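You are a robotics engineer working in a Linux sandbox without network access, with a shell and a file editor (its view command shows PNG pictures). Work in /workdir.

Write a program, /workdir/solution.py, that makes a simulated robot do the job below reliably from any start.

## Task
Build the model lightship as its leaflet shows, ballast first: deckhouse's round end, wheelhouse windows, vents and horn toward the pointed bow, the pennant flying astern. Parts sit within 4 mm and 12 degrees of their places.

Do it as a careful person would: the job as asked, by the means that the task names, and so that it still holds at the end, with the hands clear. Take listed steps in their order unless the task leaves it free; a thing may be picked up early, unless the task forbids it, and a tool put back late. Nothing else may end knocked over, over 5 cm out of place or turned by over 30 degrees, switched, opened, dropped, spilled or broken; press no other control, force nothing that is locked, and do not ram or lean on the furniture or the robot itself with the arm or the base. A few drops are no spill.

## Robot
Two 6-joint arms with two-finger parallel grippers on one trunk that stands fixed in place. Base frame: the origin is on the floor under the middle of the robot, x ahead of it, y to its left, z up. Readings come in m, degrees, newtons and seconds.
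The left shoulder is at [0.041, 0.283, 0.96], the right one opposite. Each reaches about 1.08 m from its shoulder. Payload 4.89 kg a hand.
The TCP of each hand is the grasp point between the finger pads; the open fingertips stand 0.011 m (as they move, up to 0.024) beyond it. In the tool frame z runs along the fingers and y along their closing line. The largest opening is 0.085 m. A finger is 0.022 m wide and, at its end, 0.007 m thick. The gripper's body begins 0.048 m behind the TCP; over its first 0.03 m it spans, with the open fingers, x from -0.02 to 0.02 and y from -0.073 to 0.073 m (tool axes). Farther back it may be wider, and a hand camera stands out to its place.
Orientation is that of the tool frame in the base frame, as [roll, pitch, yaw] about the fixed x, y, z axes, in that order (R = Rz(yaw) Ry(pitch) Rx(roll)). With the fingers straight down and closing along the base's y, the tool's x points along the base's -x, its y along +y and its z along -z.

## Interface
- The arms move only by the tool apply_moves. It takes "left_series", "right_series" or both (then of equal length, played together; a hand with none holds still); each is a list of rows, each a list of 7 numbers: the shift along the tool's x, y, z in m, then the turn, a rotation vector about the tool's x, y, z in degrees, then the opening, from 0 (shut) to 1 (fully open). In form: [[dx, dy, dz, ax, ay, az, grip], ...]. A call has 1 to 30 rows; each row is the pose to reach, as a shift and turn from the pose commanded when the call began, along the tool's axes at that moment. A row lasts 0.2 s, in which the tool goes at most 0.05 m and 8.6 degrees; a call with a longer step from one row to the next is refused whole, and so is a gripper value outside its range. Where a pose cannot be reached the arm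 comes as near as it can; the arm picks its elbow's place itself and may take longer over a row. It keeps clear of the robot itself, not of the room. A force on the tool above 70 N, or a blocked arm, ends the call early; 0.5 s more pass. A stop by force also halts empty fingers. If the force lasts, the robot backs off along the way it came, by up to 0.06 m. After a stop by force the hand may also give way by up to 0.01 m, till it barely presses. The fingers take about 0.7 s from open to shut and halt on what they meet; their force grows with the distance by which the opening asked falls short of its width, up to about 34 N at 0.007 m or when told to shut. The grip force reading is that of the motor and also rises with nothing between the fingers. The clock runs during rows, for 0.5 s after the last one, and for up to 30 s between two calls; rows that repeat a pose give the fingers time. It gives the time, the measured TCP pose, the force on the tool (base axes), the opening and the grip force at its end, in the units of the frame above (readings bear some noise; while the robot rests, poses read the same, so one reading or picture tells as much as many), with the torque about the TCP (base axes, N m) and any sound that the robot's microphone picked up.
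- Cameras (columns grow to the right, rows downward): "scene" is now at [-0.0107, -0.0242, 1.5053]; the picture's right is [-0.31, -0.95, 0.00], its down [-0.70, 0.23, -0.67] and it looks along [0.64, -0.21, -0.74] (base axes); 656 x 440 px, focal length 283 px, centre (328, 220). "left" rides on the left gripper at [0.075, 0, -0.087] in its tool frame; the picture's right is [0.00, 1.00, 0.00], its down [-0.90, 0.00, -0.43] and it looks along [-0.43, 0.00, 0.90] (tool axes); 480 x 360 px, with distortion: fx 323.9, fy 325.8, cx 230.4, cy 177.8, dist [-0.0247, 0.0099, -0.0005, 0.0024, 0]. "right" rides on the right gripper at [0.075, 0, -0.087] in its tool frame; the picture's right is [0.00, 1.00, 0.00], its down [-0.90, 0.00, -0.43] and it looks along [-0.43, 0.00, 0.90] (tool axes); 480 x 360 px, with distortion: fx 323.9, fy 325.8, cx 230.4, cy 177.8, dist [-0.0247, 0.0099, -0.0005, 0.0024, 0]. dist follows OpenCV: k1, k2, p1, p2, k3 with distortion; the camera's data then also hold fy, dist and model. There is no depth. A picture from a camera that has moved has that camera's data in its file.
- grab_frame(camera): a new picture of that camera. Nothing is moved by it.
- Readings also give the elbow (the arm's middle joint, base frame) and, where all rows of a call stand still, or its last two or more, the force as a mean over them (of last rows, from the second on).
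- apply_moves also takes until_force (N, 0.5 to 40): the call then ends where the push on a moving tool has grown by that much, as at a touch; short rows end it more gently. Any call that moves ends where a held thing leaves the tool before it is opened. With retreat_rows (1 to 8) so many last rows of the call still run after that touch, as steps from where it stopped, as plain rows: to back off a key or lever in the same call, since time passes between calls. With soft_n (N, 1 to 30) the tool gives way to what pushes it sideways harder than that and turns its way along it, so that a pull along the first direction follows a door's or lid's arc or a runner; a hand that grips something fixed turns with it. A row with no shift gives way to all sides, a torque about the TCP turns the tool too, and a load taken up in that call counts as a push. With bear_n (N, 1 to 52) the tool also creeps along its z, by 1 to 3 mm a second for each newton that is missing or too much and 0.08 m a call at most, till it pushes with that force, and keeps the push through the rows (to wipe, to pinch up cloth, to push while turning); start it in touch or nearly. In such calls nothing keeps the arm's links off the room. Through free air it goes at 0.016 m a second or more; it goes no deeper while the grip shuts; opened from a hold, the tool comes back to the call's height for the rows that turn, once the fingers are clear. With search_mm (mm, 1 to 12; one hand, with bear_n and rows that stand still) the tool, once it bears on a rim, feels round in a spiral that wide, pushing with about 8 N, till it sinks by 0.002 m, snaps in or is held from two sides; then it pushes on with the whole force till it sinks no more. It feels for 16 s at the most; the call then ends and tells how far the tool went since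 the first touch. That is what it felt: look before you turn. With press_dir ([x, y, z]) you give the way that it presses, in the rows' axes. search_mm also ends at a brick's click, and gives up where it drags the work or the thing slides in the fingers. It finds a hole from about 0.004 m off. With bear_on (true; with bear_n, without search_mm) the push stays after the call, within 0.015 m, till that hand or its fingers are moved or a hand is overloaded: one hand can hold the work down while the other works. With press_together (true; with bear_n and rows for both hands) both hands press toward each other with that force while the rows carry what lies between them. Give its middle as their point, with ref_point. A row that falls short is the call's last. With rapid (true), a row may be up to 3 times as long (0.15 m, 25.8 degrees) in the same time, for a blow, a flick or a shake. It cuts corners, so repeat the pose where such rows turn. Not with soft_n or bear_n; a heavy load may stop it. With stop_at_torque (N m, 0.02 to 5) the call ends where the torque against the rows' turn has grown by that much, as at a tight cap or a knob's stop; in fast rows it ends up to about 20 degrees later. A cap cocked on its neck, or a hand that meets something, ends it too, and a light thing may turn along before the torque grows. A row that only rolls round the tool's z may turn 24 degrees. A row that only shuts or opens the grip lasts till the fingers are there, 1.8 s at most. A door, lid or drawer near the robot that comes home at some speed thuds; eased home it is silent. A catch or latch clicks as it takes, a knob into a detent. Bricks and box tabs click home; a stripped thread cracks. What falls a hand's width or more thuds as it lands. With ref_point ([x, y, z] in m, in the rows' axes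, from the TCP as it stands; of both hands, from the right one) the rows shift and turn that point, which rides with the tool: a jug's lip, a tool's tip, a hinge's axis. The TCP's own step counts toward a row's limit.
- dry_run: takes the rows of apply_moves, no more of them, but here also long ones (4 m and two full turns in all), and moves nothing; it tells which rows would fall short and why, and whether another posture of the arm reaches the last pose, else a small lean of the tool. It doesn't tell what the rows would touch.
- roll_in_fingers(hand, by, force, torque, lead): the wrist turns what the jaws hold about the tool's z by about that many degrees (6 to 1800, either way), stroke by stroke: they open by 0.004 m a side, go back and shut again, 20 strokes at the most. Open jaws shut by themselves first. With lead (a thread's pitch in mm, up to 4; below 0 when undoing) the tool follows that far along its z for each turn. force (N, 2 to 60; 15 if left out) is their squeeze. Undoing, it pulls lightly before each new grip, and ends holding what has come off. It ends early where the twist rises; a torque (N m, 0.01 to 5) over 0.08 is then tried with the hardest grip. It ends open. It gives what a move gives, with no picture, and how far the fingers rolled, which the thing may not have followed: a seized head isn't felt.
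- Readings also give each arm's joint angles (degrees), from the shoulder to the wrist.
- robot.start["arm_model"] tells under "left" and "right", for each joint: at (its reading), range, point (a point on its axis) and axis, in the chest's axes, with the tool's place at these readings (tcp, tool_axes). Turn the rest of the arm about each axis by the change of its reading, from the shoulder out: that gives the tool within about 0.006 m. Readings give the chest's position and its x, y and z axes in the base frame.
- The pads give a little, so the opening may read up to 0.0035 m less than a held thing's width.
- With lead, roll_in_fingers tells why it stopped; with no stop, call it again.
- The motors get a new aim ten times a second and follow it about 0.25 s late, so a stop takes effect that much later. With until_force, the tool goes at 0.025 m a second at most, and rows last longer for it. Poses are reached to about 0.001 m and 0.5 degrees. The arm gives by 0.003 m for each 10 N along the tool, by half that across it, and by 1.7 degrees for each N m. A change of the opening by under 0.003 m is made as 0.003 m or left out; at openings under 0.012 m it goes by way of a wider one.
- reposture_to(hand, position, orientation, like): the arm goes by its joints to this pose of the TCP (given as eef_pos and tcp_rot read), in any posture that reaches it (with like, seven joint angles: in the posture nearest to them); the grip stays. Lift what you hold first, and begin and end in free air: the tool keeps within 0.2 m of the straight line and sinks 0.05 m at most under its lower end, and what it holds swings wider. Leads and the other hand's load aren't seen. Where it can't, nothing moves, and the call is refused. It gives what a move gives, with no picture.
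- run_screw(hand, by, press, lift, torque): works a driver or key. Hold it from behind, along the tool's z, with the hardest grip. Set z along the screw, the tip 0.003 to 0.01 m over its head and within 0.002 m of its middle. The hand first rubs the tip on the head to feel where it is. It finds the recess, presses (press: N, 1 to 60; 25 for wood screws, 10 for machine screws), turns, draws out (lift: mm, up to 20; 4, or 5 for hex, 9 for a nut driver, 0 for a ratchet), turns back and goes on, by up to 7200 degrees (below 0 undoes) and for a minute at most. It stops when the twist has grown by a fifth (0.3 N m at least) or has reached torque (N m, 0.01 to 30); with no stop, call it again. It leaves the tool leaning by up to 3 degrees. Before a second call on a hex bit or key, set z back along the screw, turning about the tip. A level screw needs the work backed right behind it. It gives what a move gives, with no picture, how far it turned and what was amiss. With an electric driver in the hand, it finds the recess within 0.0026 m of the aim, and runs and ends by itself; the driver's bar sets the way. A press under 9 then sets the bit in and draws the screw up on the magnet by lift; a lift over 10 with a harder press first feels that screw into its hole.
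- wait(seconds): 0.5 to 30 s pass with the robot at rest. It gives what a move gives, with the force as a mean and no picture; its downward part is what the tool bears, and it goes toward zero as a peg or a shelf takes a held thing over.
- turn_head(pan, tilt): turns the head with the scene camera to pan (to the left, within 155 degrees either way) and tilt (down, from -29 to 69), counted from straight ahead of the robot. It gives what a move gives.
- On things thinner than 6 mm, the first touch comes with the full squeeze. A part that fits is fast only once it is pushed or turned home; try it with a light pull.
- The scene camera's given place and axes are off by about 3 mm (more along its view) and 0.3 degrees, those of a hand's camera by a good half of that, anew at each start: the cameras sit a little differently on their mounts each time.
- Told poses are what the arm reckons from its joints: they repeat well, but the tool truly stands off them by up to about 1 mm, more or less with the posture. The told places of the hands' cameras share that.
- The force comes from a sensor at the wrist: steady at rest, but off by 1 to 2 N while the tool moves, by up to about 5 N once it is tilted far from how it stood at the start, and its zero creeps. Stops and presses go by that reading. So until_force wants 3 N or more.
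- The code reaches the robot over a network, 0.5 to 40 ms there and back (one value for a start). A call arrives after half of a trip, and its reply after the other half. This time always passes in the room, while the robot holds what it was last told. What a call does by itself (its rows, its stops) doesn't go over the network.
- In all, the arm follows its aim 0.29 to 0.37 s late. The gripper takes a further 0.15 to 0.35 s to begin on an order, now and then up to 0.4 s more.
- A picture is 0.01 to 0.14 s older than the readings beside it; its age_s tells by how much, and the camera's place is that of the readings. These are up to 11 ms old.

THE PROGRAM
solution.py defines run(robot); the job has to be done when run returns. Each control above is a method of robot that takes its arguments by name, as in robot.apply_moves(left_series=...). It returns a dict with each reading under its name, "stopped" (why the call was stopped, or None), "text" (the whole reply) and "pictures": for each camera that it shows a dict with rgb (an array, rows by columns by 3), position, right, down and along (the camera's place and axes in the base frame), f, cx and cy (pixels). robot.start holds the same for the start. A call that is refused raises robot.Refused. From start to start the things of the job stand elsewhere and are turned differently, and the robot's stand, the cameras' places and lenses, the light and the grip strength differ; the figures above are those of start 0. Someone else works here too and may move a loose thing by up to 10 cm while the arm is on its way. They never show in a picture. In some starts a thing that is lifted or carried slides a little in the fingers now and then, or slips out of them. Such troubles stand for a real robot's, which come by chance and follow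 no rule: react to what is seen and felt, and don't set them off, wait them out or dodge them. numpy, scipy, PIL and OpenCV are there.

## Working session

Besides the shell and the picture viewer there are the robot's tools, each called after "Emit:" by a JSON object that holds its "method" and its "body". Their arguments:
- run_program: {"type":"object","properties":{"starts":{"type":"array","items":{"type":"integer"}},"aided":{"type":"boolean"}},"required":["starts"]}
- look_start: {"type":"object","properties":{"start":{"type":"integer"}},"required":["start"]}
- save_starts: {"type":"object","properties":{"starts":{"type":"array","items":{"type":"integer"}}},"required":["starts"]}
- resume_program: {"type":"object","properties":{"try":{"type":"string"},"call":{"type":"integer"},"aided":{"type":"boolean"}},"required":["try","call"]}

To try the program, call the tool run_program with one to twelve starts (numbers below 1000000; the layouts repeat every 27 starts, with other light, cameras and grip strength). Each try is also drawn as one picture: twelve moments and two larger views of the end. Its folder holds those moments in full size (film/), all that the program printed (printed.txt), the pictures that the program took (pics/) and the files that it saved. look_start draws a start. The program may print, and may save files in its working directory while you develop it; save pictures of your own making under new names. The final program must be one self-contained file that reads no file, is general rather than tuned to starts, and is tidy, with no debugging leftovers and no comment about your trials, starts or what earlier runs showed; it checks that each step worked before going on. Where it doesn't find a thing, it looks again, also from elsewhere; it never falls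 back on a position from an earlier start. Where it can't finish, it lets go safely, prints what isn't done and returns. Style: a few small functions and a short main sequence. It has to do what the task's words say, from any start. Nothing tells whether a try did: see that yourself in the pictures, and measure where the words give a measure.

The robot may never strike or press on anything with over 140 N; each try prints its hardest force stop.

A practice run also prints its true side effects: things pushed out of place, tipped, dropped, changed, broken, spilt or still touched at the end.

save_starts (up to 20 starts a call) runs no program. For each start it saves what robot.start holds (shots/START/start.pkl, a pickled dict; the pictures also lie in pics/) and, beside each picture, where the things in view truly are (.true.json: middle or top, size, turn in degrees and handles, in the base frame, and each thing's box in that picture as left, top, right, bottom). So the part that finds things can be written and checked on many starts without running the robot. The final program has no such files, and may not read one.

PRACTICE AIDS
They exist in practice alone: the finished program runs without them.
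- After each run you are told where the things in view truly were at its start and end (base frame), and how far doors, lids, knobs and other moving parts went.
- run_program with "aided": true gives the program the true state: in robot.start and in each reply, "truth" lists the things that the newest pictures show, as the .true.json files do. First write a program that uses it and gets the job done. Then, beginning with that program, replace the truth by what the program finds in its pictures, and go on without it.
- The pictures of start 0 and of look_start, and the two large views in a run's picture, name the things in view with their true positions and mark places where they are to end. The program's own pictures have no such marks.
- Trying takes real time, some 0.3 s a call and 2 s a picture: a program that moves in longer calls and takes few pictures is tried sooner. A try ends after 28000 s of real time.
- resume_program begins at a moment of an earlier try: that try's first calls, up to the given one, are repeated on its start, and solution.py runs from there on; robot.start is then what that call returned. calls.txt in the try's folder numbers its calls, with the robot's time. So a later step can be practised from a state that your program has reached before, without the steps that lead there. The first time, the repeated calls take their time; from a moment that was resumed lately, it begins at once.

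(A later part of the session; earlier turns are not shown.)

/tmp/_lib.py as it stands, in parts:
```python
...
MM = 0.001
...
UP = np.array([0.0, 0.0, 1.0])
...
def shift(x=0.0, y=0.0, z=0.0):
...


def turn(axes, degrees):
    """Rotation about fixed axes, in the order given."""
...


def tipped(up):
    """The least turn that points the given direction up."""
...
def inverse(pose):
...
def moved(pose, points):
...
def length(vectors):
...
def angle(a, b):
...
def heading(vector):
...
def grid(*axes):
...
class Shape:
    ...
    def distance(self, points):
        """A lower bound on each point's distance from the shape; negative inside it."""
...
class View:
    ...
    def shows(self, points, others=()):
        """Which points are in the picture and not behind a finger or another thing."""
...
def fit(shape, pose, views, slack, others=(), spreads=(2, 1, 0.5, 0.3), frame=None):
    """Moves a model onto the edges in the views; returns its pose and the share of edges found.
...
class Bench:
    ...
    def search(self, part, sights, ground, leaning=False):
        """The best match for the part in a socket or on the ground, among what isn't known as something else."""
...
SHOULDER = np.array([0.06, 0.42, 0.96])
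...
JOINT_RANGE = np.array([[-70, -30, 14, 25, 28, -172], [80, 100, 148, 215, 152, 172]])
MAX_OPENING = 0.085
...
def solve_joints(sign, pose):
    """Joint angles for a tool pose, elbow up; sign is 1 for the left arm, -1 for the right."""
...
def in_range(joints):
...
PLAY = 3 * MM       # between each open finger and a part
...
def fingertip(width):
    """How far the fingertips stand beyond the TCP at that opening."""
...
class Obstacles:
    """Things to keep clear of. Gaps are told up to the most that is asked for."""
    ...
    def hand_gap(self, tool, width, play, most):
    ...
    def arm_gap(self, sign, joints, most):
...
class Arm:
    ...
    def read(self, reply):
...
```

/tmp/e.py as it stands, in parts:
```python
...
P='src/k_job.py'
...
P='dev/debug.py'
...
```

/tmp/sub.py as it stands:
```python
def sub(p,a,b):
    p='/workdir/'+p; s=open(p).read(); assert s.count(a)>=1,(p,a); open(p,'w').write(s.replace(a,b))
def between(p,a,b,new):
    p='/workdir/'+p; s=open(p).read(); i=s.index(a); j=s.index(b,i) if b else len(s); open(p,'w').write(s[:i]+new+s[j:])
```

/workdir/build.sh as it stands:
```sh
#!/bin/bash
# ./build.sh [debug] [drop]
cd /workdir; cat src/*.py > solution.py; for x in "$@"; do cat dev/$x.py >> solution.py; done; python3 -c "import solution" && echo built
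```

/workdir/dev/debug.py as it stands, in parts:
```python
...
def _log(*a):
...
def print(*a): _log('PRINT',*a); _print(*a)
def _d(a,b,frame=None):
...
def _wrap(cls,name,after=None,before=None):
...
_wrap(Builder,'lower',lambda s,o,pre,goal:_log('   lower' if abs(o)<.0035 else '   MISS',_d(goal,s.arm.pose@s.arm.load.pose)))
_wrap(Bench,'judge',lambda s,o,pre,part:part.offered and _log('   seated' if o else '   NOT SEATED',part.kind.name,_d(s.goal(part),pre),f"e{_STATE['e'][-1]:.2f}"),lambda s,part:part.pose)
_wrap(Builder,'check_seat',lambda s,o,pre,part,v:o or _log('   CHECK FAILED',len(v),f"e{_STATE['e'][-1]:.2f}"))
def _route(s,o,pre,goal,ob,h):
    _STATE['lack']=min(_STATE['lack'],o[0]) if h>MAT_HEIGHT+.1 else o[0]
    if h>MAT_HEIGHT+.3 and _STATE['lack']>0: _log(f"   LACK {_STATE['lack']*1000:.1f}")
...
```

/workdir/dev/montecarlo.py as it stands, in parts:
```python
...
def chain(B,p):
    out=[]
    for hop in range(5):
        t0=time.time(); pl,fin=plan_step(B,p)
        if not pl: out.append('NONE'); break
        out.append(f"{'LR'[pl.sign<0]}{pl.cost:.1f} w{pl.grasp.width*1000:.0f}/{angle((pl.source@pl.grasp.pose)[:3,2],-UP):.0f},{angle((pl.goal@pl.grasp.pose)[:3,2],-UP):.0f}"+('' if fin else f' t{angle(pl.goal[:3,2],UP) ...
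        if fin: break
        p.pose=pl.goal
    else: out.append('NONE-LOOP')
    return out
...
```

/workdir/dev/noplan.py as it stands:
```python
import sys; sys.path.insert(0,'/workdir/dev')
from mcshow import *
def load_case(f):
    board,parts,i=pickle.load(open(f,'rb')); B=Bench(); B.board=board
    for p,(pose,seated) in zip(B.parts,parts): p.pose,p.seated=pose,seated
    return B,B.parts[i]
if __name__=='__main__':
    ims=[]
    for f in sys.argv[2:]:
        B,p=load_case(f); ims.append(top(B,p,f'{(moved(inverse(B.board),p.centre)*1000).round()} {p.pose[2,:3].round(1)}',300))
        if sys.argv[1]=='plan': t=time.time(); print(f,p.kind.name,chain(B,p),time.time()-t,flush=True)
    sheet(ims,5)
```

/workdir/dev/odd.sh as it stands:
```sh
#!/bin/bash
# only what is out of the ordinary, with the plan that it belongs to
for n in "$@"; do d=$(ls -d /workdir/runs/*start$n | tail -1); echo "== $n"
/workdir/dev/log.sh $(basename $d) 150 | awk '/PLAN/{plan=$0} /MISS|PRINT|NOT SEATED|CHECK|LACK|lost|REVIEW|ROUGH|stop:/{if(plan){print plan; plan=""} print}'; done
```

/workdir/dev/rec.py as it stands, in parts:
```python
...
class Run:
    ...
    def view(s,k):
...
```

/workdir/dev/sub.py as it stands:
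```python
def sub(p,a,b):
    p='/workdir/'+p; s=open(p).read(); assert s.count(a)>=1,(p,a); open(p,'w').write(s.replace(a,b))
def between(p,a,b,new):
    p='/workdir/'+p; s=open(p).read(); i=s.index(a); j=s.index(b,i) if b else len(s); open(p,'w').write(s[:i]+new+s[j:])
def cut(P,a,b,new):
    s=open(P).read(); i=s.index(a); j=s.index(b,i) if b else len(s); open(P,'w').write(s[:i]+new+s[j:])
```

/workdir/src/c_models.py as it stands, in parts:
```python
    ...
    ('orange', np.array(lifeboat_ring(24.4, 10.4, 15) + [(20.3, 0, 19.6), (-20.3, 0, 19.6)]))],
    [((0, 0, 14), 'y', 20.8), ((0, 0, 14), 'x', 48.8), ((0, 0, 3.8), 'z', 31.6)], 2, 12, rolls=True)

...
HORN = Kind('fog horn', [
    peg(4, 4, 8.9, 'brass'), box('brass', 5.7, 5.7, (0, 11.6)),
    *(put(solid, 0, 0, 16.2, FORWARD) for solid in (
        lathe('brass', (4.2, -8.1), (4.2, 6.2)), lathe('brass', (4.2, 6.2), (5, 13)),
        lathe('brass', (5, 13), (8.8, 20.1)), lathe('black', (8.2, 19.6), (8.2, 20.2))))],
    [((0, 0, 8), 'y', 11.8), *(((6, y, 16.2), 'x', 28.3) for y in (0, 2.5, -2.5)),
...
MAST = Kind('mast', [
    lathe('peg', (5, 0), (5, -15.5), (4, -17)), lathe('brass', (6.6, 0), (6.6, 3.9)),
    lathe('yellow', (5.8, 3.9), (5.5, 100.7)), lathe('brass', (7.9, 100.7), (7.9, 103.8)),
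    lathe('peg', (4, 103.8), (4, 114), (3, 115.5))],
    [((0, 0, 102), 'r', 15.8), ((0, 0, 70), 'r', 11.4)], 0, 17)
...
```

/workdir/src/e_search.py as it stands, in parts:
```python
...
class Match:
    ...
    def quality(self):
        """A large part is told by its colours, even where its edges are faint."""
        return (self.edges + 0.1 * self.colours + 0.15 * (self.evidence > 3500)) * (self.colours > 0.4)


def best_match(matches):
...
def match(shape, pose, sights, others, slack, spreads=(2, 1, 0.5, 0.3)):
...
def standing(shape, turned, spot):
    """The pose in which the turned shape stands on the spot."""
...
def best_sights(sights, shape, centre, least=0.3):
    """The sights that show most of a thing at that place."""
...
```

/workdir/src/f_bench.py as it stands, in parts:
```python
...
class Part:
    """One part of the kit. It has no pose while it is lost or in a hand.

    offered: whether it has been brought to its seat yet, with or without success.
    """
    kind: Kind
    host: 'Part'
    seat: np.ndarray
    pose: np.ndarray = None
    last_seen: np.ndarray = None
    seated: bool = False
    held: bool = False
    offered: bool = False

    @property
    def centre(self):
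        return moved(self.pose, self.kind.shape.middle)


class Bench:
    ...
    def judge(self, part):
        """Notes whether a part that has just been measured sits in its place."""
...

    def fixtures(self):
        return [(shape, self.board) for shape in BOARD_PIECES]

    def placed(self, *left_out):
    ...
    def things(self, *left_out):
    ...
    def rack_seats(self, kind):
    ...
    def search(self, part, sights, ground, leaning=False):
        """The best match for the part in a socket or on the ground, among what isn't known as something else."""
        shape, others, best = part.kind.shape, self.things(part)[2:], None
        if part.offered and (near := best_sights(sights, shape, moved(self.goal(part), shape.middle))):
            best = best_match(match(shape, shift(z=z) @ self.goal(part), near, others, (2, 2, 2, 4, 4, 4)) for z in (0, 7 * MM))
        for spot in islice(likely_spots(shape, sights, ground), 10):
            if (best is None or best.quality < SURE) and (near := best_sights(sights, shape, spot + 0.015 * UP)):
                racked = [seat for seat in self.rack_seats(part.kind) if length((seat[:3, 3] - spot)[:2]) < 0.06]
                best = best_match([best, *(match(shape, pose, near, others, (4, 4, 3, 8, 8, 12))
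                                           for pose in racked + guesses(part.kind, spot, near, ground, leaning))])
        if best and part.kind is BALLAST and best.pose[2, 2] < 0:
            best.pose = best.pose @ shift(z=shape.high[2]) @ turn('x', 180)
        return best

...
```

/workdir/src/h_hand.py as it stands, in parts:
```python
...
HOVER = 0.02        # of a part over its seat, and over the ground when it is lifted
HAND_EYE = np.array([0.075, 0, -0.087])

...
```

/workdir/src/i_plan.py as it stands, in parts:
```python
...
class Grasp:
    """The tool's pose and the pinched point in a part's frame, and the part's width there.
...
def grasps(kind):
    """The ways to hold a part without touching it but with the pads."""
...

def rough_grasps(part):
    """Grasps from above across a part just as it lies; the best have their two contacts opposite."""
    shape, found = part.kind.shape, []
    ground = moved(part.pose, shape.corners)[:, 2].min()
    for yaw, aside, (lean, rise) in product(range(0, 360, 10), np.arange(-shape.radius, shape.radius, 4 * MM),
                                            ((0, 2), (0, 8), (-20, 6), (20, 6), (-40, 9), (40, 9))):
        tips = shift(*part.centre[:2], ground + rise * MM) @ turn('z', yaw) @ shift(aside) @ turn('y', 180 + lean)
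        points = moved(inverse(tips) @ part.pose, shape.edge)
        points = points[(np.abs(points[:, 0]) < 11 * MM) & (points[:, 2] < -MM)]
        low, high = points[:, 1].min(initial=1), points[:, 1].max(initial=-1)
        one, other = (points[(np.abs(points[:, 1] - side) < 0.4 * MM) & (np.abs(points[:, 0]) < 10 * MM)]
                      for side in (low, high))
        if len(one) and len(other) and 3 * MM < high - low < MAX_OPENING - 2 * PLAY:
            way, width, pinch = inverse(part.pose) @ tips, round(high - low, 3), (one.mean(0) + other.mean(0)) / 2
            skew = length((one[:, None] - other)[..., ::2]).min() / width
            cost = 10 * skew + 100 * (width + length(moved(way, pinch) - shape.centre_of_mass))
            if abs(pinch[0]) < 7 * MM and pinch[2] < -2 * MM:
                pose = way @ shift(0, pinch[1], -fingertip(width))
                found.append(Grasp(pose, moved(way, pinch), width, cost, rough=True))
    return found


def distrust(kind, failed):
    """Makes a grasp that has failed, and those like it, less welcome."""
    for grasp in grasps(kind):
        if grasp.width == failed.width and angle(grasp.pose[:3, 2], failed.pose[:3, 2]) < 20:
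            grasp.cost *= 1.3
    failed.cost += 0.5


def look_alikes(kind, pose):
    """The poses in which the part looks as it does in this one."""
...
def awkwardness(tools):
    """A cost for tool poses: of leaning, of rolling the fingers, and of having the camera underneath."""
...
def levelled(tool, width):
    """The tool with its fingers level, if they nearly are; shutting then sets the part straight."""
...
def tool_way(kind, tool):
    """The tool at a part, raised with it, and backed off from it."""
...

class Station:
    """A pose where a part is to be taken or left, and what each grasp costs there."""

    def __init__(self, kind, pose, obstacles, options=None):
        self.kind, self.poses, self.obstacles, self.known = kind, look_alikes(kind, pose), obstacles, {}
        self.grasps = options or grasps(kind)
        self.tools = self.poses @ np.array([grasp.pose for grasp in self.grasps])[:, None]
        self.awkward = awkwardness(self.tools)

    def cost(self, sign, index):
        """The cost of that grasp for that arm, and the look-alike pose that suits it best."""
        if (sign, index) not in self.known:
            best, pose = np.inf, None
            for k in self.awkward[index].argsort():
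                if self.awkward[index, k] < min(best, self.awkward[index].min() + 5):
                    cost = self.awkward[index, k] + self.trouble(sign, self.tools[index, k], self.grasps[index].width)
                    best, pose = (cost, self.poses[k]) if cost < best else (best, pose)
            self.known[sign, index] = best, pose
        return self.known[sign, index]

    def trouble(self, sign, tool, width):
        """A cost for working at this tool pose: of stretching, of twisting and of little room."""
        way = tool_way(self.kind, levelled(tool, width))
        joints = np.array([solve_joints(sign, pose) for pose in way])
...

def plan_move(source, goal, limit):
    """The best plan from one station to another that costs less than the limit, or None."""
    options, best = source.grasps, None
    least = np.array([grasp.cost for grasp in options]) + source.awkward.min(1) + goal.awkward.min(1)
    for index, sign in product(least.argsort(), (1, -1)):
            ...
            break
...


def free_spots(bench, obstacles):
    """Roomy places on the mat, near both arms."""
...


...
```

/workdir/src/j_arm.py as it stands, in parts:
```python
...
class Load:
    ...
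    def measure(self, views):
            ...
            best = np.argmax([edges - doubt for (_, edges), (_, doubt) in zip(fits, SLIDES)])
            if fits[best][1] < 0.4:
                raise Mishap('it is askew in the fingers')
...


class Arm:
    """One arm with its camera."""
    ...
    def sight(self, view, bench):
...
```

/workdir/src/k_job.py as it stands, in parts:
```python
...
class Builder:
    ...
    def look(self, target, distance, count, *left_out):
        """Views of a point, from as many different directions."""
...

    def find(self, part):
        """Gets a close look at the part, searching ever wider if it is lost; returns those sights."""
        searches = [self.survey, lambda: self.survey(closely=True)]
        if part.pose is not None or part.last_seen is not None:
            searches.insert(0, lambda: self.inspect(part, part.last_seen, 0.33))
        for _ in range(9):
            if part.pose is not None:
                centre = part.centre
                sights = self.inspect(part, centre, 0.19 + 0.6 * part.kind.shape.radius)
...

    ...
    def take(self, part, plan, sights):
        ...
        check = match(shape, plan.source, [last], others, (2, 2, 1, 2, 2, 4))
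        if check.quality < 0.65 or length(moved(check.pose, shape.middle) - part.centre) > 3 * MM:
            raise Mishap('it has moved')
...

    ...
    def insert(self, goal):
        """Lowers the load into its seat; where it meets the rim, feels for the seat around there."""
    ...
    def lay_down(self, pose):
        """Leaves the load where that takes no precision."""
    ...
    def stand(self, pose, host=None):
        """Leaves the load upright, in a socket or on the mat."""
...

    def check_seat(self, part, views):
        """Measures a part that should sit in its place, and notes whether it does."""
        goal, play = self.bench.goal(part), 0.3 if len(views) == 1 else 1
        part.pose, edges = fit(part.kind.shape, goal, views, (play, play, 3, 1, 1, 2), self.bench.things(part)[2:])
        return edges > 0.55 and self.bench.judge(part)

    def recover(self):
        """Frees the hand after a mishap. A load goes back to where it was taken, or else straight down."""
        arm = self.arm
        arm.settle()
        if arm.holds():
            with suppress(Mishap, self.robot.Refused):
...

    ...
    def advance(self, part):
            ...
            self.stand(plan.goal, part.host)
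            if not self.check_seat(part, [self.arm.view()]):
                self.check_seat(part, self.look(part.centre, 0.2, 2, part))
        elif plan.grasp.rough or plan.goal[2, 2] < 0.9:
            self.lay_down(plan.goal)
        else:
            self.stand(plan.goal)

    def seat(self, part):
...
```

```bash
cd /workdir && python3 - <<'E'
import glob,re,collections,numpy as np
L=collections.defaultdict(list);S=collections.defaultdict(list);P=collections.defaultdict(list)
for f in glob.glob('runs/01[345]*/log.txt'):
    k=None
    for l in open(f):
        m=re.search(r'PLAN (.*?) [LR] cost',l)
        if m:k=m.group(1); first=True
        m=re.search(r'load mid.* e([\d.]+)',l)
        if m and first: L[k].append(float(m.group(1))); first=False
        m=re.search(r'   seated .* e([\d.]+)',l)
        if m: S[k].append(float(m.group(1)))
        m=re.search(r'pregrasp q([\d.]+) e([\d.]+)',l)
        if m: P[k].append(float(m.group(2)))
for k in L: print(k,'load',sorted(L[k])[:7],np.median(L[k]),'| seat',sorted(S[k])[:4],np.median(S[k]),'| pre',sorted(P[k])[:6])
E
cat dev/rec.py; grep -h -B3 "stopped short: None" runs/01[345]*/log.txt | cut -c1-200
```

```text
ballast load [0.58, 0.67, 0.77, 0.81, 0.81, 0.82, 0.82] 0.815 | seat [0.73, 0.74, 0.76, 0.76] 0.765 | pre [0.53, 0.56, 0.58, 0.58, 0.58, 0.6]
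deckhouse load [0.74, 0.75, 0.76, 0.77, 0.77, 0.78, 0.78] 0.775 | seat [0.82, 0.82, 0.83, 0.83] 0.83 | pre [0.74, 0.76, 0.76, 0.76, 0.76, 0.77]
cowl vent load [0.58, 0.61, 0.68, 0.68, 0.68, 0.7, 0.71] 0.75 | seat [0.62, 0.68, 0.71, 0.86] 0.88 | pre [0.68, 0.7, 0.73, 0.75, 0.75, 0.76]
lifeboat load [0.56, 0.73, 0.74, 0.74, 0.77, 0.77, 0.78] 0.78 | seat [0.78, 0.8, 0.8, 0.82] 0.82 | pre [0.58, 0.76, 0.76, 0.76, 0.77, 0.77]
funnel load [0.67, 0.77, 0.79, 0.79, 0.79, 0.8, 0.81] 0.79 | seat [0.8, 0.82, 0.83, 0.83] 0.84 | pre [0.73, 0.78, 0.8, 0.81, 0.81, 0.81]
wheelhouse load [0.67, 0.71, 0.75, 0.75, 0.76, 0.76, 0.76] 0.76 | seat [0.75, 0.8, 0.8, 0.81] 0.81 | pre [0.7, 0.73, 0.73, 0.74, 0.77, 0.77]
fog horn load [0.59, 0.65, 0.68, 0.68, 0.68, 0.7, 0.7] 0.725 | seat [0.66, 0.74, 0.75, 0.75] 0.755 | pre [0.59, 0.6, 0.62, 0.64, 0.65, 0.65]
pennant load [0.72, 0.73, 0.75, 0.76, 0.77, 0.77, 0.78] 0.78 | seat [0.7, 0.76, 0.8, 0.81] 0.815 | pre [0.67, 0.67, 0.67, 0.73, 0.74, 0.75]
windlass load [0.72, 0.74, 0.76, 0.76, 0.77, 0.78, 0.78] 0.78 | seat [0.77, 0.8, 0.8, 0.81] 0.815 | pre [0.7, 0.74, 0.74, 0.74, 0.75, 0.76]
mast load [0.72, 0.73, 0.75, 0.76, 0.76, 0.77, 0.77] 0.77 | seat [0.74, 0.78, 0.78, 0.78] 0.79 | pre [0.72, 0.73, 0.73, 0.76, 0.76, 0.76]
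skylight load [0.73, 0.74, 0.75, 0.75, 0.76, 0.77, 0.77] 0.755 | seat [0.71, 0.76, 0.78, 0.79] 0.785 | pre [0.68, 0.68, 0.69, 0.71, 0.74, 0.74]
lantern load [0.71, 0.74, 0.75, 0.75, 0.76, 0.77, 0.79] 0.765 | seat [0.81, 0.81, 0.81, 0.82] 0.83 | pre [0.72, 0.75, 0.79, 0.79, 0.8, 0.81]
import sys,os,json; sys.path.insert(0,'/workdir/dev')
from data import *
from PIL import Image
NAMES={v:k for k,v in KINDS.items()}
class Run:
    def __init__(s,name):
        s.d=glob.glob(f'/workdir/runs/*{name}')[-1] if '_' in str(name) else sorted(glob.glob(f'/workdir/runs/*start{name}'))[-1]
        s.rec=pickle.load(open(s.d+'/rec.pkl','rb'))
        fs=sorted((int(os.path.basename(f).split('_')[0]),f) for f in glob.glob(s.d+'/pics/*.png') if 'scene' not in f)
        s.files=[f for n,f in fs if n>0]
        assert len(s.files)>=len(s.rec),(len(s.files),len(s.rec))
    def pic(s,k):
        p=json.load(open(s.files[k][:-4]+'.json')); p['rgb']=np.array(Image.open(s.files[k]).convert('RGB')); return p
    def view(s,k):
        r=s.rec[k]; return View(s.pic(k),r['corr'],[(finger_shape(round(r['width'],3)),r['tool'])])
    def bench(s,k):
        r=s.rec[k]; B=Bench(); B.board=r['board']
        for p,(pose,seated,held) in zip(B.parts,r['parts']): p.pose,p.seated,p.held=pose,seated,held
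        return B
    def held(s,k):
        return next((STEPS[i][0] for i,p in enumerate(s.rec[k]['parts']) if p[2]),None)
    def truth(s,k,kind,near):
        ts=[t for t in s.rec[k]['truth'] or [] if t['name']==NAMES[kind]]
        return min(ts,key=lambda t:length(np.array(t['centre'])-near),default=None)
def takes(R):
    """(kind, pose on the ground, indices of views before the grasp, indices of first in-hand views)"""
    for k,r in enumerate(R.rec[:-2]):
        if 'take' in r['tag'][:2] and R.rec[k+1]['load'] is not None:
            i=next(i for i,p in enumerate(R.rec[k+1]['parts']) if p[2])
            yield STEPS[i][0],r['parts'][i][0],[k-2,k-1,k],[j for j in (k+1,k+2) if R.rec[j]['load'] is not None],i
def stub(R,k):
    r=R.rec[k]; a=Arm.__new__(Arm); a.side=r['side']; a.sign=1 if a.side=='left' else -1; a.pose=r['tool']; a.width=a.opening=r['width']
    a.load=None if r['load'] is None else (R.held(k).shape,r['load']); a.mount=inverse(r['tool'])@R.view(k).pose; return a
[665 1442 2737 v117]    taken w22.0
[672 1452 2772 v119]    load mid [ 0.2 -0.7  0.6] rot [ 0.5 -1.1 -0.8] e0.67/0.71
[672 1452 2773 v119]    host e0.80 [-0.9  2.2  0.8]mm [0.2 0.4 1. ]d
[673 1454 2788 v119] PRINT funnel: the right arm stopped short: None
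--
[692 1425 2566 v127]    load mid [-0.2 -0.1  0.1] rot [-1.2 -0.4 -0.7] e0.72/0.74
[692 1425 2566 v127]    host e0.82 [-0.3  0.4  0.3]mm [0.  0.  0.3]d
[695 1431 2601 v127]    lower [0.6 0.  2.2]mm [ 0.5 -0.3  0.3]d
[697 1435 2621 v127] PRINT fog horn: the left arm stopped short: None
```

```bash
cd /workdir && grep -l "stopped short: None" runs/01[345678]*/log.txt; for f in $(grep -l "stopped short: None" runs/015*/log.txt); do d=$(dirname $f); echo $d; grep -E "^ *(67[1-6]|69[4-9])\b" $d/calls.txt | cut -c1-400; done; head -5 $d/calls.txt
```

```text
runs/015_start162/log.txt
runs/015_start164/log.txt
runs/015_start162
671 1452.1 s wait
672 1452.1 s grab_frame
673 1454.3 s apply_moves
674 1455.3 s wait
675 1456.8 s apply_moves
676 1458.2 s apply_moves
694 1522.5 s wait
695 1522.5 s grab_frame
696 1524.9 s apply_moves
697 1527.4 s apply_moves
698 1528.6 s apply_moves
699 1530.3 s apply_moves
runs/015_start164
671 1372.8 s apply_moves
672 1376.7 s apply_moves
673 1377.7 s wait
674 1377.7 s grab_frame
675 1382.7 s apply_moves
676 1384.1 s apply_moves
694 1429.6 s apply_moves
695 1431.4 s apply_moves
696 1433.1 s apply_moves
697 1434.9 s apply_moves
698 1435.9 s wait
699 1437.1 s apply_moves
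1 6.0 s apply_moves
2 7.5 s apply_moves
3 8.4 s wait
4 8.5 s grab_frame
5 10.4 s apply_moves
```

```bash
cd /workdir && cp -r src /tmp/src_before_ctx && python3 - <<'E'
exec(open('/workdir/dev/sub.py').read())
# --- models
sub('src/c_models.py',"((0, 0, 14), 'x', 48.8), ((0, 0, 3.8), 'z', 31.6)], 2, 12, rolls=True)","((0, 0, 14), 'x', 48.8), ((0, 0, -6), 'x', 16)], 2, 12, rolls=True)")
# --- plan
P='/workdir/src/i_plan.py'
cut(P,'def rough_grasps','def distrust','''def rough_grasps(part):
    """Grasps from above across a part just as it lies; the best have their two contacts opposite."""
    shape, found = part.kind.shape, []
    ground = moved(part.pose, shape.corners)[:, 2].min()
    for yaw, aside, (lean, rise) in product(range(0, 360, 10), np.arange(-shape.radius, shape.radius, 4 * MM),
                                            ((0, 1.2), (0, 8), (-20, 5), (20, 5), (-40, 8.3), (40, 8.3))):
        tips = shift(*part.centre[:2], ground + rise * MM) @ turn('z', yaw) @ shift(aside) @ turn('y', 180 + lean)
        points = moved(inverse(tips) @ part.pose, shape.edge)
        points = points[(np.abs(points[:, 0]) < 11 * MM) & (points[:, 2] < -MM)]
        low, high = points[:, 1].min(initial=1), points[:, 1].max(initial=-1)
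        one, other = (points[(np.abs(points[:, 1] - side) < 0.4 * MM) & (np.abs(points[:, 0]) < 8 * MM)
                             & (points[:, 2] < -3.5 * MM)] for side in (low, high))
        if len(one) and len(other) and 3 * MM < high - low < MAX_OPENING - 2 * PLAY:
            way, width, pinch = inverse(part.pose) @ tips, round(high - low, 3), (one.mean(0) + other.mean(0)) / 2
            skew = length((one[:, None] - other)[..., ::2]).min() / width
            cost = 10 * skew + 100 * (width + length(moved(way, pinch) - shape.centre_of_mass))
            found.append(Grasp(way @ shift(0, pinch[1], -fingertip(width)), moved(way, pinch), width, cost, rough=True))
    return found


''')
cut(P,'class Station:','    def cost(self','''class Surroundings:
    """What is around a part. The fingers may all but touch the ground, but want room from the rest."""

    def __init__(self, things):
        self.ground, self.rest = Obstacles(things[:2]), Obstacles(things[2:])

    def trouble(self, sign, way, width):
        """A cost for working along this way of the tool: of stretching, of twisting and of little room."""
        joints = np.array([solve_joints(sign, pose) for pose in way])
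        margin, gap = np.minimum(joints - JOINT_RANGE[0], JOINT_RANGE[1] - joints).min(), 5 * MM
        if margin < 2 or (rise := self.ground.hand_gap(way[0], width, PLAY, 3 * MM)) < 0.3 * MM:
            return np.inf
        for pose in [*way, *(between(way[0], end, 0.5) for end in way[1:])]:
            gap = self.rest.hand_gap(pose, width, PLAY, gap)
            if gap < 1.2 * MM:
                return np.inf
        if min(things.arm_gap(sign, joints[0], 0.02) for things in (self.ground, self.rest)) < 0.01:
            return np.inf
        return 3 / margin + (joints[0, 5] / 200) ** 2 + 0.25 * ((5 - gap / MM) ** 2 + (3 - rise / MM) ** 2)


class Station:
    """A pose where a part is to be taken or left, and what each grasp costs there."""

    def __init__(self, kind, pose, around, options=None):
        self.kind, self.poses, self.around, self.known = kind, look_alikes(kind, pose), around, {}
        self.grasps = options or grasps(kind)
        self.tools = self.poses @ np.array([grasp.pose for grasp in self.grasps])[:, None]
        self.awkward = awkwardness(self.tools)

''')
cut(P,'    def cost(self','def plan_move','''    def cost(self, sign, index):
        """The cost of that grasp for that arm, and the look-alike pose that suits it best."""
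        if (sign, index) not in self.known:
            best, pose, awkward, width = np.inf, None, self.awkward[index], self.grasps[index].width
            for k in awkward.argsort():
                if awkward[k] < min(best, awkward.min() + 5):
                    way = tool_way(self.kind, levelled(self.tools[index, k], width))
                    cost = awkward[k] + self.around.trouble(sign, way, width)
                    best, pose = (cost, self.poses[k]) if cost < best else (best, pose)
            self.known[sign, index] = best, pose
        return self.known[sign, index]


''')
cut(P,'def free_spots',None,'''def free_spots(bench, around):
    """Roomy places on the mat, near both arms."""
    points = moved(bench.board, grid(np.arange(-380, 381, 10), np.arange(-175, 100, 10), [15]) * MM)
    room = np.min([shape.distance(moved(into, points)) for shape, into in around.rest.things], 0)
    reach = np.max([length((points - SHOULDER * (1, sign, 1))[:, :2]) for sign in (1, -1)], 0)
    merit = np.minimum(room, 0.06) - 0.3 * np.maximum(reach - 0.83, 0) - (room < 0.03)
    for _ in range(3):
        spot = points[merit.argmax()]
        merit[length(points - spot) < 0.1] = -np.inf
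        yield spot - 15 * MM * UP


def stops(bench, part, around):
    """Where a part can be left to take it anew: in a free socket of the racks, or on the mat."""
    kind, others = part.kind, Obstacles(bench.placed(part) + bench.fixtures()[3:])
    rests = [] if kind in (HORN, MAST) else [np.eye(4)]
    if part.pose[2, 2] < -0.3:
        rests += [rest for rest in kind.rests[1:] if rest[2, 2] > -0.3]
    elif part.pose[2, 2] < 0.9:
        rests.append(tipped(part.pose[2, :3]))
    on_mat = [standing(kind.shape, turn('z', yaw) @ rest, spot)
              for spot in free_spots(bench, around) for rest in rests for yaw in range(0, 360, 45)]
    return [pose for poses, things in ((bench.rack_seats(kind), others), (on_mat, around.rest))
            for pose in poses if things.gap(moved(pose, kind.shape.skin), 0.01) > 4 * MM]


def plan_detour(source, goal, halts):
    """The first of three moves that lead to the goal, or else any move that sets the part more upright."""
    lasts = [halt for halt in halts if plan_move(goal, halt, 12)]
    firsts = [(halt, plan) for halt in halts if (plan := plan_move(source, halt, 22))]
    firsts.sort(key=lambda first: first[1].cost - 20 * first[0].poses[0, 2, 2])
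    for halt, plan in firsts:
        if any(plan_move(halt, last, 17) for last in lasts):
            return plan
    return next((plan for _, plan in firsts if length((plan.goal - plan.source)[:3, 3]) > 0.05), None)


def plan_rough_move(part, halts, around):
    """A move that lays a part down where it has room, and less upside down if possible."""
    options = rough_grasps(part)
    source = Station(part.kind, part.pose, around, options)
    plans = [plan_move(source, Station(part.kind, shift(z=6 * MM) @ halt.poses[0], around, options), 30)
             for halt in halts if halt.poses[0, 2, 2] < 0.9 or part.pose[2, 2] > 0.9]
    return min(filter(None, plans), key=lambda plan: plan.cost - 20 * plan.goal[2, 2], default=None)


def plan_step(bench, part):
    """The next move for a part, and whether that seats it. It may take a stop on the way, but each less gladly."""
    around = Surroundings(bench.things(part))
    source, goal = (Station(part.kind, pose, around) for pose in (part.pose, bench.goal(part)))
    direct = best = plan_move(source, goal, 14 + 2 * part.stops)
    limit = direct.cost - 2 - 2 * part.stops if direct else 20 + 2 * part.stops
    halts = [Station(part.kind, pose, around) for pose in stops(bench, part, around)] if limit > 6 else []
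    for halt in halts:
        first = plan_move(source, halt, limit)
        second = first and plan_move(goal, halt, min(limit, 16 + 2 * part.stops))
        if second:
            best, limit = first, max(first.cost, second.cost) - 1
    best = best or plan_detour(source, goal, halts) or plan_rough_move(part, halts, around)
    return best, direct is not None and best is direct

''')
sub('src/f_bench.py',"""    offered: whether it has been brought to its seat yet, with or without success.
""","""    offered: whether it has been brought to its seat yet, with or without success.
    stops: how often it has been put down on the way there.
""")
sub('src/f_bench.py',"    offered: bool = False\n","    offered: bool = False\n    stops: int = 0\n")
sub('src/f_bench.py',"""        if part.offered and (near := best_sights(sights, shape, moved(self.goal(part), shape.middle))):
            best = best_match(match(shape, shift(z=z) @ self.goal(part), near, others, (2, 2, 2, 4, 4, 4)) for z in (0, 7 * MM))
""","")
sub('src/e_search.py','''        """A large part is told by its colours, even where its edges are faint."""
        return (self.edges + 0.1 * self.colours + 0.15 * (self.evidence > 3500)) * (self.colours > 0.4)''','''        """A large part is told by its colours, even where its edges are faint; very clear edges need little colour."""
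        coloured = self.colours > (0.4 if self.edges < 0.72 else 0)
        return (self.edges + 0.1 * self.colours + 0.15 * (self.evidence > 3500)) * coloured''')
sub('src/k_job.py',"if check.quality < 0.65 or","if max(check.quality, check.edges) < 0.65 or")
sub('dev/montecarlo.py',"        p.pose=pl.goal\n","        p.pose=pl.goal; p.stops+=1\n")
sub('dev/plantest.py',"            p.pose=pl.goal\n","            p.pose=pl.goal; p.stops+=1\n")
E
cat > dev/emptyseat.py <<'E'
import sys; sys.path.insert(0,'/workdir/dev')
from rec import *
import collections
out=collections.defaultdict(list)
for n in sys.argv[1:]:
    R=Run(n)
    for k,r in enumerate(R.rec):
        if r['tag'][0]!='advance': continue
        B=R.bench(k); v=R.view(k)
        just=[p for p in B.parts if not p.seated][0]
        for p in B.parts:
            if p.seated or p is just or (p.host and not (p.host.seated or p.host is just)): continue
            g=B.goal(p); sh=p.kind.shape; others=B.things(p)[2:]
            if v.shows(moved(g,sh.skin),others).mean()<.5: continue
            e=max(fit(sh,shift(z=z)@g,[v],(1,1,3,4,4,4),others)[1] for z in (0,.007))
            out[p.kind.name].append(round(float(e),2))
for k in out: print(k,sorted(out[k])[::-1][:12])
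E
export OMP_NUM_THREADS=1; python3 dev/emptyseat.py 014_start117 014_start125 014_start130 013_start108 013_start109 & python3 dev/noplan.py plan runs/015*/noplan*.pkl; wait
```

```text
runs/015_start163/noplan291.pkl cowl vent ['NONE'] 4.724523544311523
runs/015_start163/noplan316.pkl lifeboat ['NONE'] 6.425292015075684
runs/015_start163/noplan918.pkl skylight ['NONE'] 10.816979885101318
runs/015_start164/noplan1131.pkl skylight ['NONE'] 6.935681343078613
runs/015_start164/noplan759.pkl fog horn ['NONE'] 9.204896211624146
```

```bash
cd /workdir && export OMP_NUM_THREADS=1; python3 - <<'E'
import sys; sys.path.insert(0,'/workdir/dev')
from rec import *
R=Run('014_start117'); print([r['tag'][:2] for r in R.rec[12:22]])
E
python3 dev/noplan.py show runs/015*/noplan*.pkl
```

```text
[['look', 'inspect'], ['look', 'inspect'], ['take', 'advance'], ['view_load', 'aim'], ['view_load', 'aim'], ['place', 'advance'], ['look', 'inspect'], ['look', 'inspect'], ['take', 'advance'], ['view_load', 'aim']]
```

View /tmp/m.png

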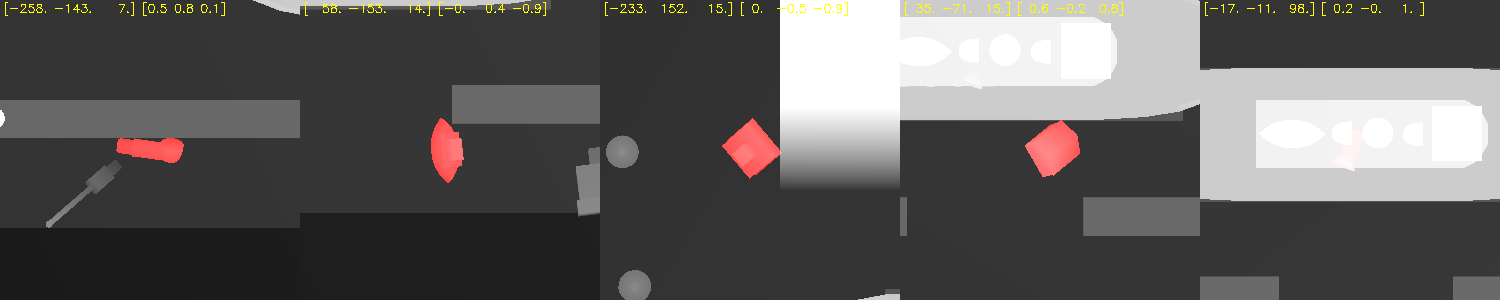

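```bash
cd /workdir && export OMP_NUM_THREADS=1; sed -i "s/if r\['tag'\]\[0\]!='advance'/if r['tag'][0] not in ('advance','place')/" dev/emptyseat.py; python3 - <<'E'
exec(open('/workdir/dev/sub.py').read())
sub('src/i_plan.py',"""    if part.pose[2, 2] < -0.3:
        rests += [rest for rest in kind.rests[1:] if rest[2, 2] > -0.3]
    elif part.pose[2, 2] < 0.9:
""","""    upside_down, cramped = part.pose[2, 2] < -0.3, around.rest.gap(part.centre[None], 0.05) < 0.045
    if upside_down:
        rests += [rest for rest in kind.rests[1:] if rest[2, 2] > -0.3]
    if part.pose[2, 2] < 0.9 and (cramped or not upside_down):
""")
E
python3 dev/emptyseat.py 014_start117 014_start125 014_start130 013_start108 013_start109 & python3 dev/noplan.py plan runs/015*/noplan*.pkl; python3 - <<'E'
import sys; sys.path.insert(0,'/workdir/dev')
from noplan import *
for f in ('runs/015_start164/noplan1131.pkl','runs/015_start163/noplan291.pkl'):
    B,p=load_case(f); ar=Surroundings(B.things(p)); op=rough_grasps(p); S=Station(p.kind,p.pose,ar,op)
    cs=sorted((S.cost(s,i)[0]+op[i].cost,s,i) for i in range(len(op)) for s in (1,-1))
    print(len(op),cs[:4],len(stops(B,p,ar)))
E
wait
```

```text
runs/015_start163/noplan291.pkl cowl vent ['NONE'] 5.137345314025879
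deckhouse [0.24, 0.17, 0.15, 0.14, 0.13]
cowl vent [0.43, 0.33, 0.33, 0.33, 0.32, 0.28, 0.27, 0.27, 0.25, 0.25, 0.24, 0.24]
lifeboat [0.37, 0.35, 0.34, 0.33, 0.32, 0.31, 0.31, 0.3, 0.29, 0.27, 0.27, 0.22]
funnel [0.49, 0.36, 0.34, 0.33, 0.31, 0.3, 0.29, 0.29, 0.29, 0.28, 0.27, 0.26]
wheelhouse [0.46, 0.4, 0.4, 0.38, 0.38, 0.35, 0.34, 0.33, 0.29, 0.28, 0.28, 0.28]
windlass [0.38, 0.36, 0.36, 0.35, 0.35, 0.34, 0.34, 0.34, 0.33, 0.32, 0.31, 0.3]
mast [0.47, 0.47, 0.45, 0.44, 0.43, 0.41, 0.41, 0.41, 0.4, 0.39, 0.36, 0.35]
skylight [0.37, 0.32, 0.3, 0.26, 0.24, 0.24, 0.24, 0.23, 0.23, 0.23, 0.23, 0.23]
pennant [0.3, 0.3, 0.28]
fog horn [0.4, 0.39, 0.31, 0.31, 0.24]
lantern [0.36, 0.32, 0.32, 0.31, 0.29, 0.29]
runs/015_start163/noplan316.pkl lifeboat ['R10.8 w16/38,8 t157', 'NONE'] 32.9028959274292
runs/015_start163/noplan918.pkl skylight ['L6.8 w32/20,20 t151', 'R6.2 w34/16,49 t86', 'R11.5 w34/26,60'] 25.397176265716553
runs/015_start164/noplan1131.pkl skylight ['NONE'] 6.742849111557007
runs/015_start164/noplan759.pkl fog horn ['NONE'] 9.065128326416016
718 [(np.float64(inf), -1, 0), (np.float64(inf), -1, 1), (np.float64(inf), -1, 2), (np.float64(inf), -1, 3)] 52
212 [(np.float64(inf), -1, 0), (np.float64(inf), -1, 1), (np.float64(inf), -1, 2), (np.float64(inf), -1, 3)] 64
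```

```bash
cd /workdir && export OMP_NUM_THREADS=1; python3 - <<'E'
import sys; sys.path.insert(0,'/workdir/dev')
from noplan import *
import collections
B,p=load_case('runs/015_start163/noplan316.pkl')
print([ (r[2,:3].round(2).tolist()) for r in p.kind.rests])
pl,_=plan_step(B,p); p.pose=pl.goal; print(moved(inverse(B.board),p.centre)*1000,pl.grasp.rough,heading((inverse(B.board)@p.pose)[:3,0]))
ar=Surroundings(B.things(p)); S=Station(p.kind,p.pose,ar); op=S.grasps
cs=sorted((round(S.cost(s,i)[0]+op[i].cost,1),s,op[i].width,round(angle((p.pose@op[i].pose)[:3,2],-UP))) for i in range(len(op)) for s in (1,-1)); print(cs[:30])
print(collections.Counter(g.width for g in op))
B,p=load_case('runs/015_start164/noplan1131.pkl'); ar=Surroundings(B.things(p)); op=rough_grasps(p)
why=collections.Counter()
for g in op:
    t=p.pose@g.pose; way=tool_way(p.kind,t)
    if not any(all(in_range(solve_joints(s,w)) for w in way) for s in (1,-1)): why['reach']+=1; continue
    if ar.ground.hand_gap(t,g.width,PLAY,.003)<.0003: why['ground']+=1; continue
    for i,th in enumerate(B.things(p)[2:]):
        if Obstacles([th]).hand_gap(t,g.width,PLAY,.003)<.0012: why[i]+=1; break
    else: why['ok']+=1
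print(why)
E
```

```text
[[0.0, 0.0, 1.0], [0.0, 0.97, 0.24], [0.0, -0.4, -0.91], [-0.77, -0.0, 0.64]]
[ -10.   -175.     14.64] False 48.21098875686373
[(np.float64(4.4), -1, 0.016, 23), (np.float64(4.4), -1, 0.016, 23), (np.float64(4.4), 1, 0.016, 23), (np.float64(4.4), 1, 0.016, 23), (np.float64(5.0), -1, 0.016, 23), (np.float64(5.0), -1, 0.016, 23), (np.float64(5.0), -1, 0.016, 23), (np.float64(5.0), -1, 0.016, 23), (np.float64(5.0), 1, 0.016, 23), (np.float64(5.0), 1, 0.016, 23), (np.float64(5.0), 1, 0.016, 23), (np.float64(5.0), 1, 0.016, 23), (np.float64(5.8), -1, 0.016, 8), (np.float64(5.8), -1, 0.016, 38), (np.float64(5.9), 1, 0.016, 8), (np.float64(5.9), 1, 0.016, 8), (np.float64(5.9), 1, 0.016, 38), (np.float64(5.9), 1, 0.016, 38), (np.float64(6.0), 1, 0.016, 53), (np.float64(6.3), -1, 0.016, 23), (np.float64(6.3), -1, 0.016, 23), (np.float64(6.3), -1, 0.016, 23), (np.float64(6.3), -1, 0.016, 23), (np.float64(6.3), 1, 0.016, 23), (np.float64(6.3), 1, 0.016, 23), (np.float64(6.3), 1, 0.016, 23), (np.float64(6.3), 1, 0.016, 23), (np.float64(6.5), -1, 0.016, 8), (np.float64(6.5), -1, 0.016, 38), (np.float64(6.6), -1, 0.016, 53)]
Counter({0.020800000000000003: 960, 0.048799999999999996: 960, 0.016: 116})
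Counter({'ground': 584, 1: 99, 'reach': 35})
```

```bash
cd /workdir && export OMP_NUM_THREADS=1; python3 - <<'E'
exec(open('/workdir/dev/sub.py').read())
sub('src/i_plan.py',"def rough_grasps(part):","def rough_grasps(part, around):")
sub('src/i_plan.py',"""    shape, found = part.kind.shape, []
    ground = moved(part.pose, shape.corners)[:, 2].min()
""","""    shape, corners, found = part.kind.shape, moved(part.pose, part.kind.shape.corners), []
    ground = corners[:, 2].min() - around.ground.gap(corners, 0)
""")
sub('src/i_plan.py',"""    on_mat = [standing(kind.shape, turn('z', yaw) @ rest, spot)
""","""    on_mat = [standing(kind.shape, turn('z', yaw) @ rest, spot + (rest[2, 2] < 0.9) * LEEWAY * UP)
""")
sub('src/i_plan.py',"""    options = rough_grasps(part)
""","""    options = rough_grasps(part, around)
""")
sub('src/i_plan.py',"shift(z=6 * MM) @ halt.poses[0], around","halt.poses[0], around")
sub('src/h_hand.py',"HAND_EYE =","LEEWAY = 4 * MM     # of a part over the ground when it is laid down, should the fingers touch first\nHAND_EYE =")
E
python3 dev/noplan.py plan runs/015*/noplan*.pkl & python3 dev/plantest.py 0 1 2 3 4 5 6 7 8 9 10 11 12 13; wait
```

```text
runs/015_start163/noplan291.pkl cowl vent ['NONE'] 5.060529470443726
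runs/015_start163/noplan316.pkl lifeboat ['R10.8 w16/38,8 t157', 'L9.8 w49/22,59 t76', 'L6.0 w49/46,30'] 9.216361999511719
runs/015_start163/noplan918.pkl skylight ['L6.8 w32/20,20 t151', 'R6.9 w34/31,34 t86', 'L10.5 w34/41,45'] 23.709057092666626
0 47s last L3.9/15,15 | boat_ L4.6/13,13 [11s]->[-12, -178, 11] | boat_ R5.7/32,45 [6s]->[-10, -175, 12] | boat R4.1/30,30 | ouse_ R4.8/41,45 | horn_ R7.4/4,4 [7s]->[-9, -165, 11] | horn_ R7.9/44,45 [4s]->[-300, -120, 20] | horn L4.5/30,30 | nant L4.6/15,15 | ight L2.0/15,15 [6s]->[-237, -120, 20] | ight L2.4/0,0
runs/015_start164/noplan1131.pkl skylight ['R9.9 w41/20,20 t41', 'L4.4 w30/27,15'] 10.316513538360596
1 12s boat R4.1/30,30 | ouse_ R6.4/40,45 | horn_ R1.2/1,1 [4s]->[0, -175, 13] | horn_ R5.1/44,0 | nant L6.5/15,15
runs/015_start164/noplan759.pkl fog horn ['NONE'] 11.096459865570068
2 10s vent L4.7/0,0 | boat L4.9/30,30 | horn_ R1.6/16,16 [3s]->[0, -176, 13] | horn_ R5.1/44,0
3 12s boat R4.2/30,30 | horn_ R5.5/44,0 | ight R8.0/15,15
4 12s vent_ R9.9/32,60 [2s]->[-300, -120, 20] | vent L1.8/15,15 | boat R4.4/30,30 | horn_ R5.1/43,0 | ight_ R5.8/40,45 [4s]->[-10, -175, 12] | ight L1.9/0,0
5 25s boat_ L3.9/13,13 [11s]->[-10, -179, 11] | boat_ R6.5/17,60 [6s]->[-160, -120, 20] | boat R4.7/30,30 | horn_ R0.9/2,2 [4s]->[0, -176, 13] | horn_ L5.1/44,0
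6 13s boat L4.2/30,30 | horn_ R5.3/43,0 [3s]->[-90, -120, 20] | horn L1.8/0,0 | ight_ R2.2/14,14 [4s]->[-10, -172, 16] | ight_ L4.3/46,0
7 5s boat R4.8/30,30 | horn_ R5.5/44,0 | nant L4.1/0,0
8 9s boat R4.7/30,30 | horn_ R1.2/1,1 [4s]->[0, -176, 13] | horn_ L5.2/44,0 | ight L4.0/15,15
9 15s boat L1.5/0,0 [7s]->[-160, -120, 20] | boat R4.8/30,30 | horn_ R3.8/7,7 [3s]->[-1, -180, 10] | horn_ R8.0/60,30 | tern_ L4.5/59,30
10 10s boat L4.3/30,30 | horn_ R3.6/7,7 [5s]->[9, -179, 10] | horn_ R8.4/31,60
11 5s boat L4.3/30,30 | horn_ R7.7/29,15
12 11s boat L1.6/0,0 [3s]->[-160, -120, 20] | boat L4.8/30,30 | horn_ R5.3/44,0
13 8s boat L6.8/0,0 [2s]->[-160, -120, 20] | boat R4.7/30,30 | ouse_ R4.7/25,60 [2s]->[268, -120, 20] | ouse L0.4/0,0
```

```bash
cd /workdir && export OMP_NUM_THREADS=1; python3 - <<'E'
exec(open('/workdir/dev/sub.py').read())
P='/workdir/src/k_job.py'
cut(P,'    def check_seat','    def recover','')
sub('src/k_job.py','''    def find(self, part):
        """Gets a close look at the part, searching ever wider if it is lost; returns those sights."""
''','''    def find(self, part):
        """Gets a close look at the part, searching ever wider if it is lost; returns those sights."""
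        if part.offered:
            views = self.look(moved(self.bench.goal(part), part.kind.shape.middle), 0.2, 2, part)
            part.offered = self.bench.check_seat(part, views)
            if part.offered:
                return [self.arm.sight(view, self.bench) for view in views]
''')
sub('src/k_job.py','''            if not self.check_seat(part, [self.arm.view()]):
                self.check_seat(part, self.look(part.centre, 0.2, 2, part))
        elif plan.grasp.rough or plan.goal[2, 2] < 0.9:
            self.lay_down(plan.goal)
        else:
            self.stand(plan.goal)
''','''            if self.bench.check_seat(part, [self.arm.view()]):
                self.bench.judge(part)
        else:
            put_down = self.lay_down if plan.grasp.rough or plan.goal[2, 2] < 0.9 else self.stand
            put_down(plan.goal)
            part.stops += 1
''')
sub('src/f_bench.py','''    def fixtures(self):''','''    def check_seat(self, part, views):
        """Whether the views show the part at its seat, all the way in or not; notes its pose if so."""
        slack = (0.3, 0.3, 3, 1, 1, 2) if len(views) == 1 else (2, 2, 3, 4, 4, 4)
        (pose, edges), (raised, raised_edges) = (
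            fit(part.kind.shape, shift(z=z) @ self.goal(part), views, slack, self.things(part)[2:]) for z in (0, 7 * MM))
        if max(edges, raised_edges - 0.03) < 0.56:
            return False
        part.pose = pose if edges > raised_edges - 0.03 else raised
        return True

    def fixtures(self):''')
sub('src/f_bench.py',"offered: whether it has been brought to its seat yet, with or without success.","offered: whether it has been brought to its seat and may be there.")
sub('src/j_arm.py',"fits[best][1] < 0.4:","fits[best][1] < 0.45:")
sub('dev/debug.py',"_wrap(Builder,'check_seat'","_wrap(Bench,'check_seat'")
sub('dev/debug.py',"""_d(s.goal(part),pre),f"e{_STATE['e'][-1]:.2f}")""","""_d(s.goal(part),pre),f"e{_STATE['e'][-2]:.2f}/{_STATE['e'][-1]:.2f}")""")
sub('dev/debug.py',"def _route(","""_go=Arm.go
def _go2(s,poses,**k):
    a=s.pose
    try: _go(s,poses,**k)
    except Mishap:
        if not s.stopped: _log('   SHORT',len(poses),'asked',_d(a,poses[-1]),'off',_d(poses[-1],s.pose),_STATE['last']['text'][:900].replace('\\n',' | '))
        raise
Arm.go=_go2
def _route(""")
sub('dev/odd.sh','ROUGH|','ROUGH|SHORT|')
sub('dev/debug.py','_MAX=7','_MAX=14')
E
./build.sh debug
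```

```text
built
```

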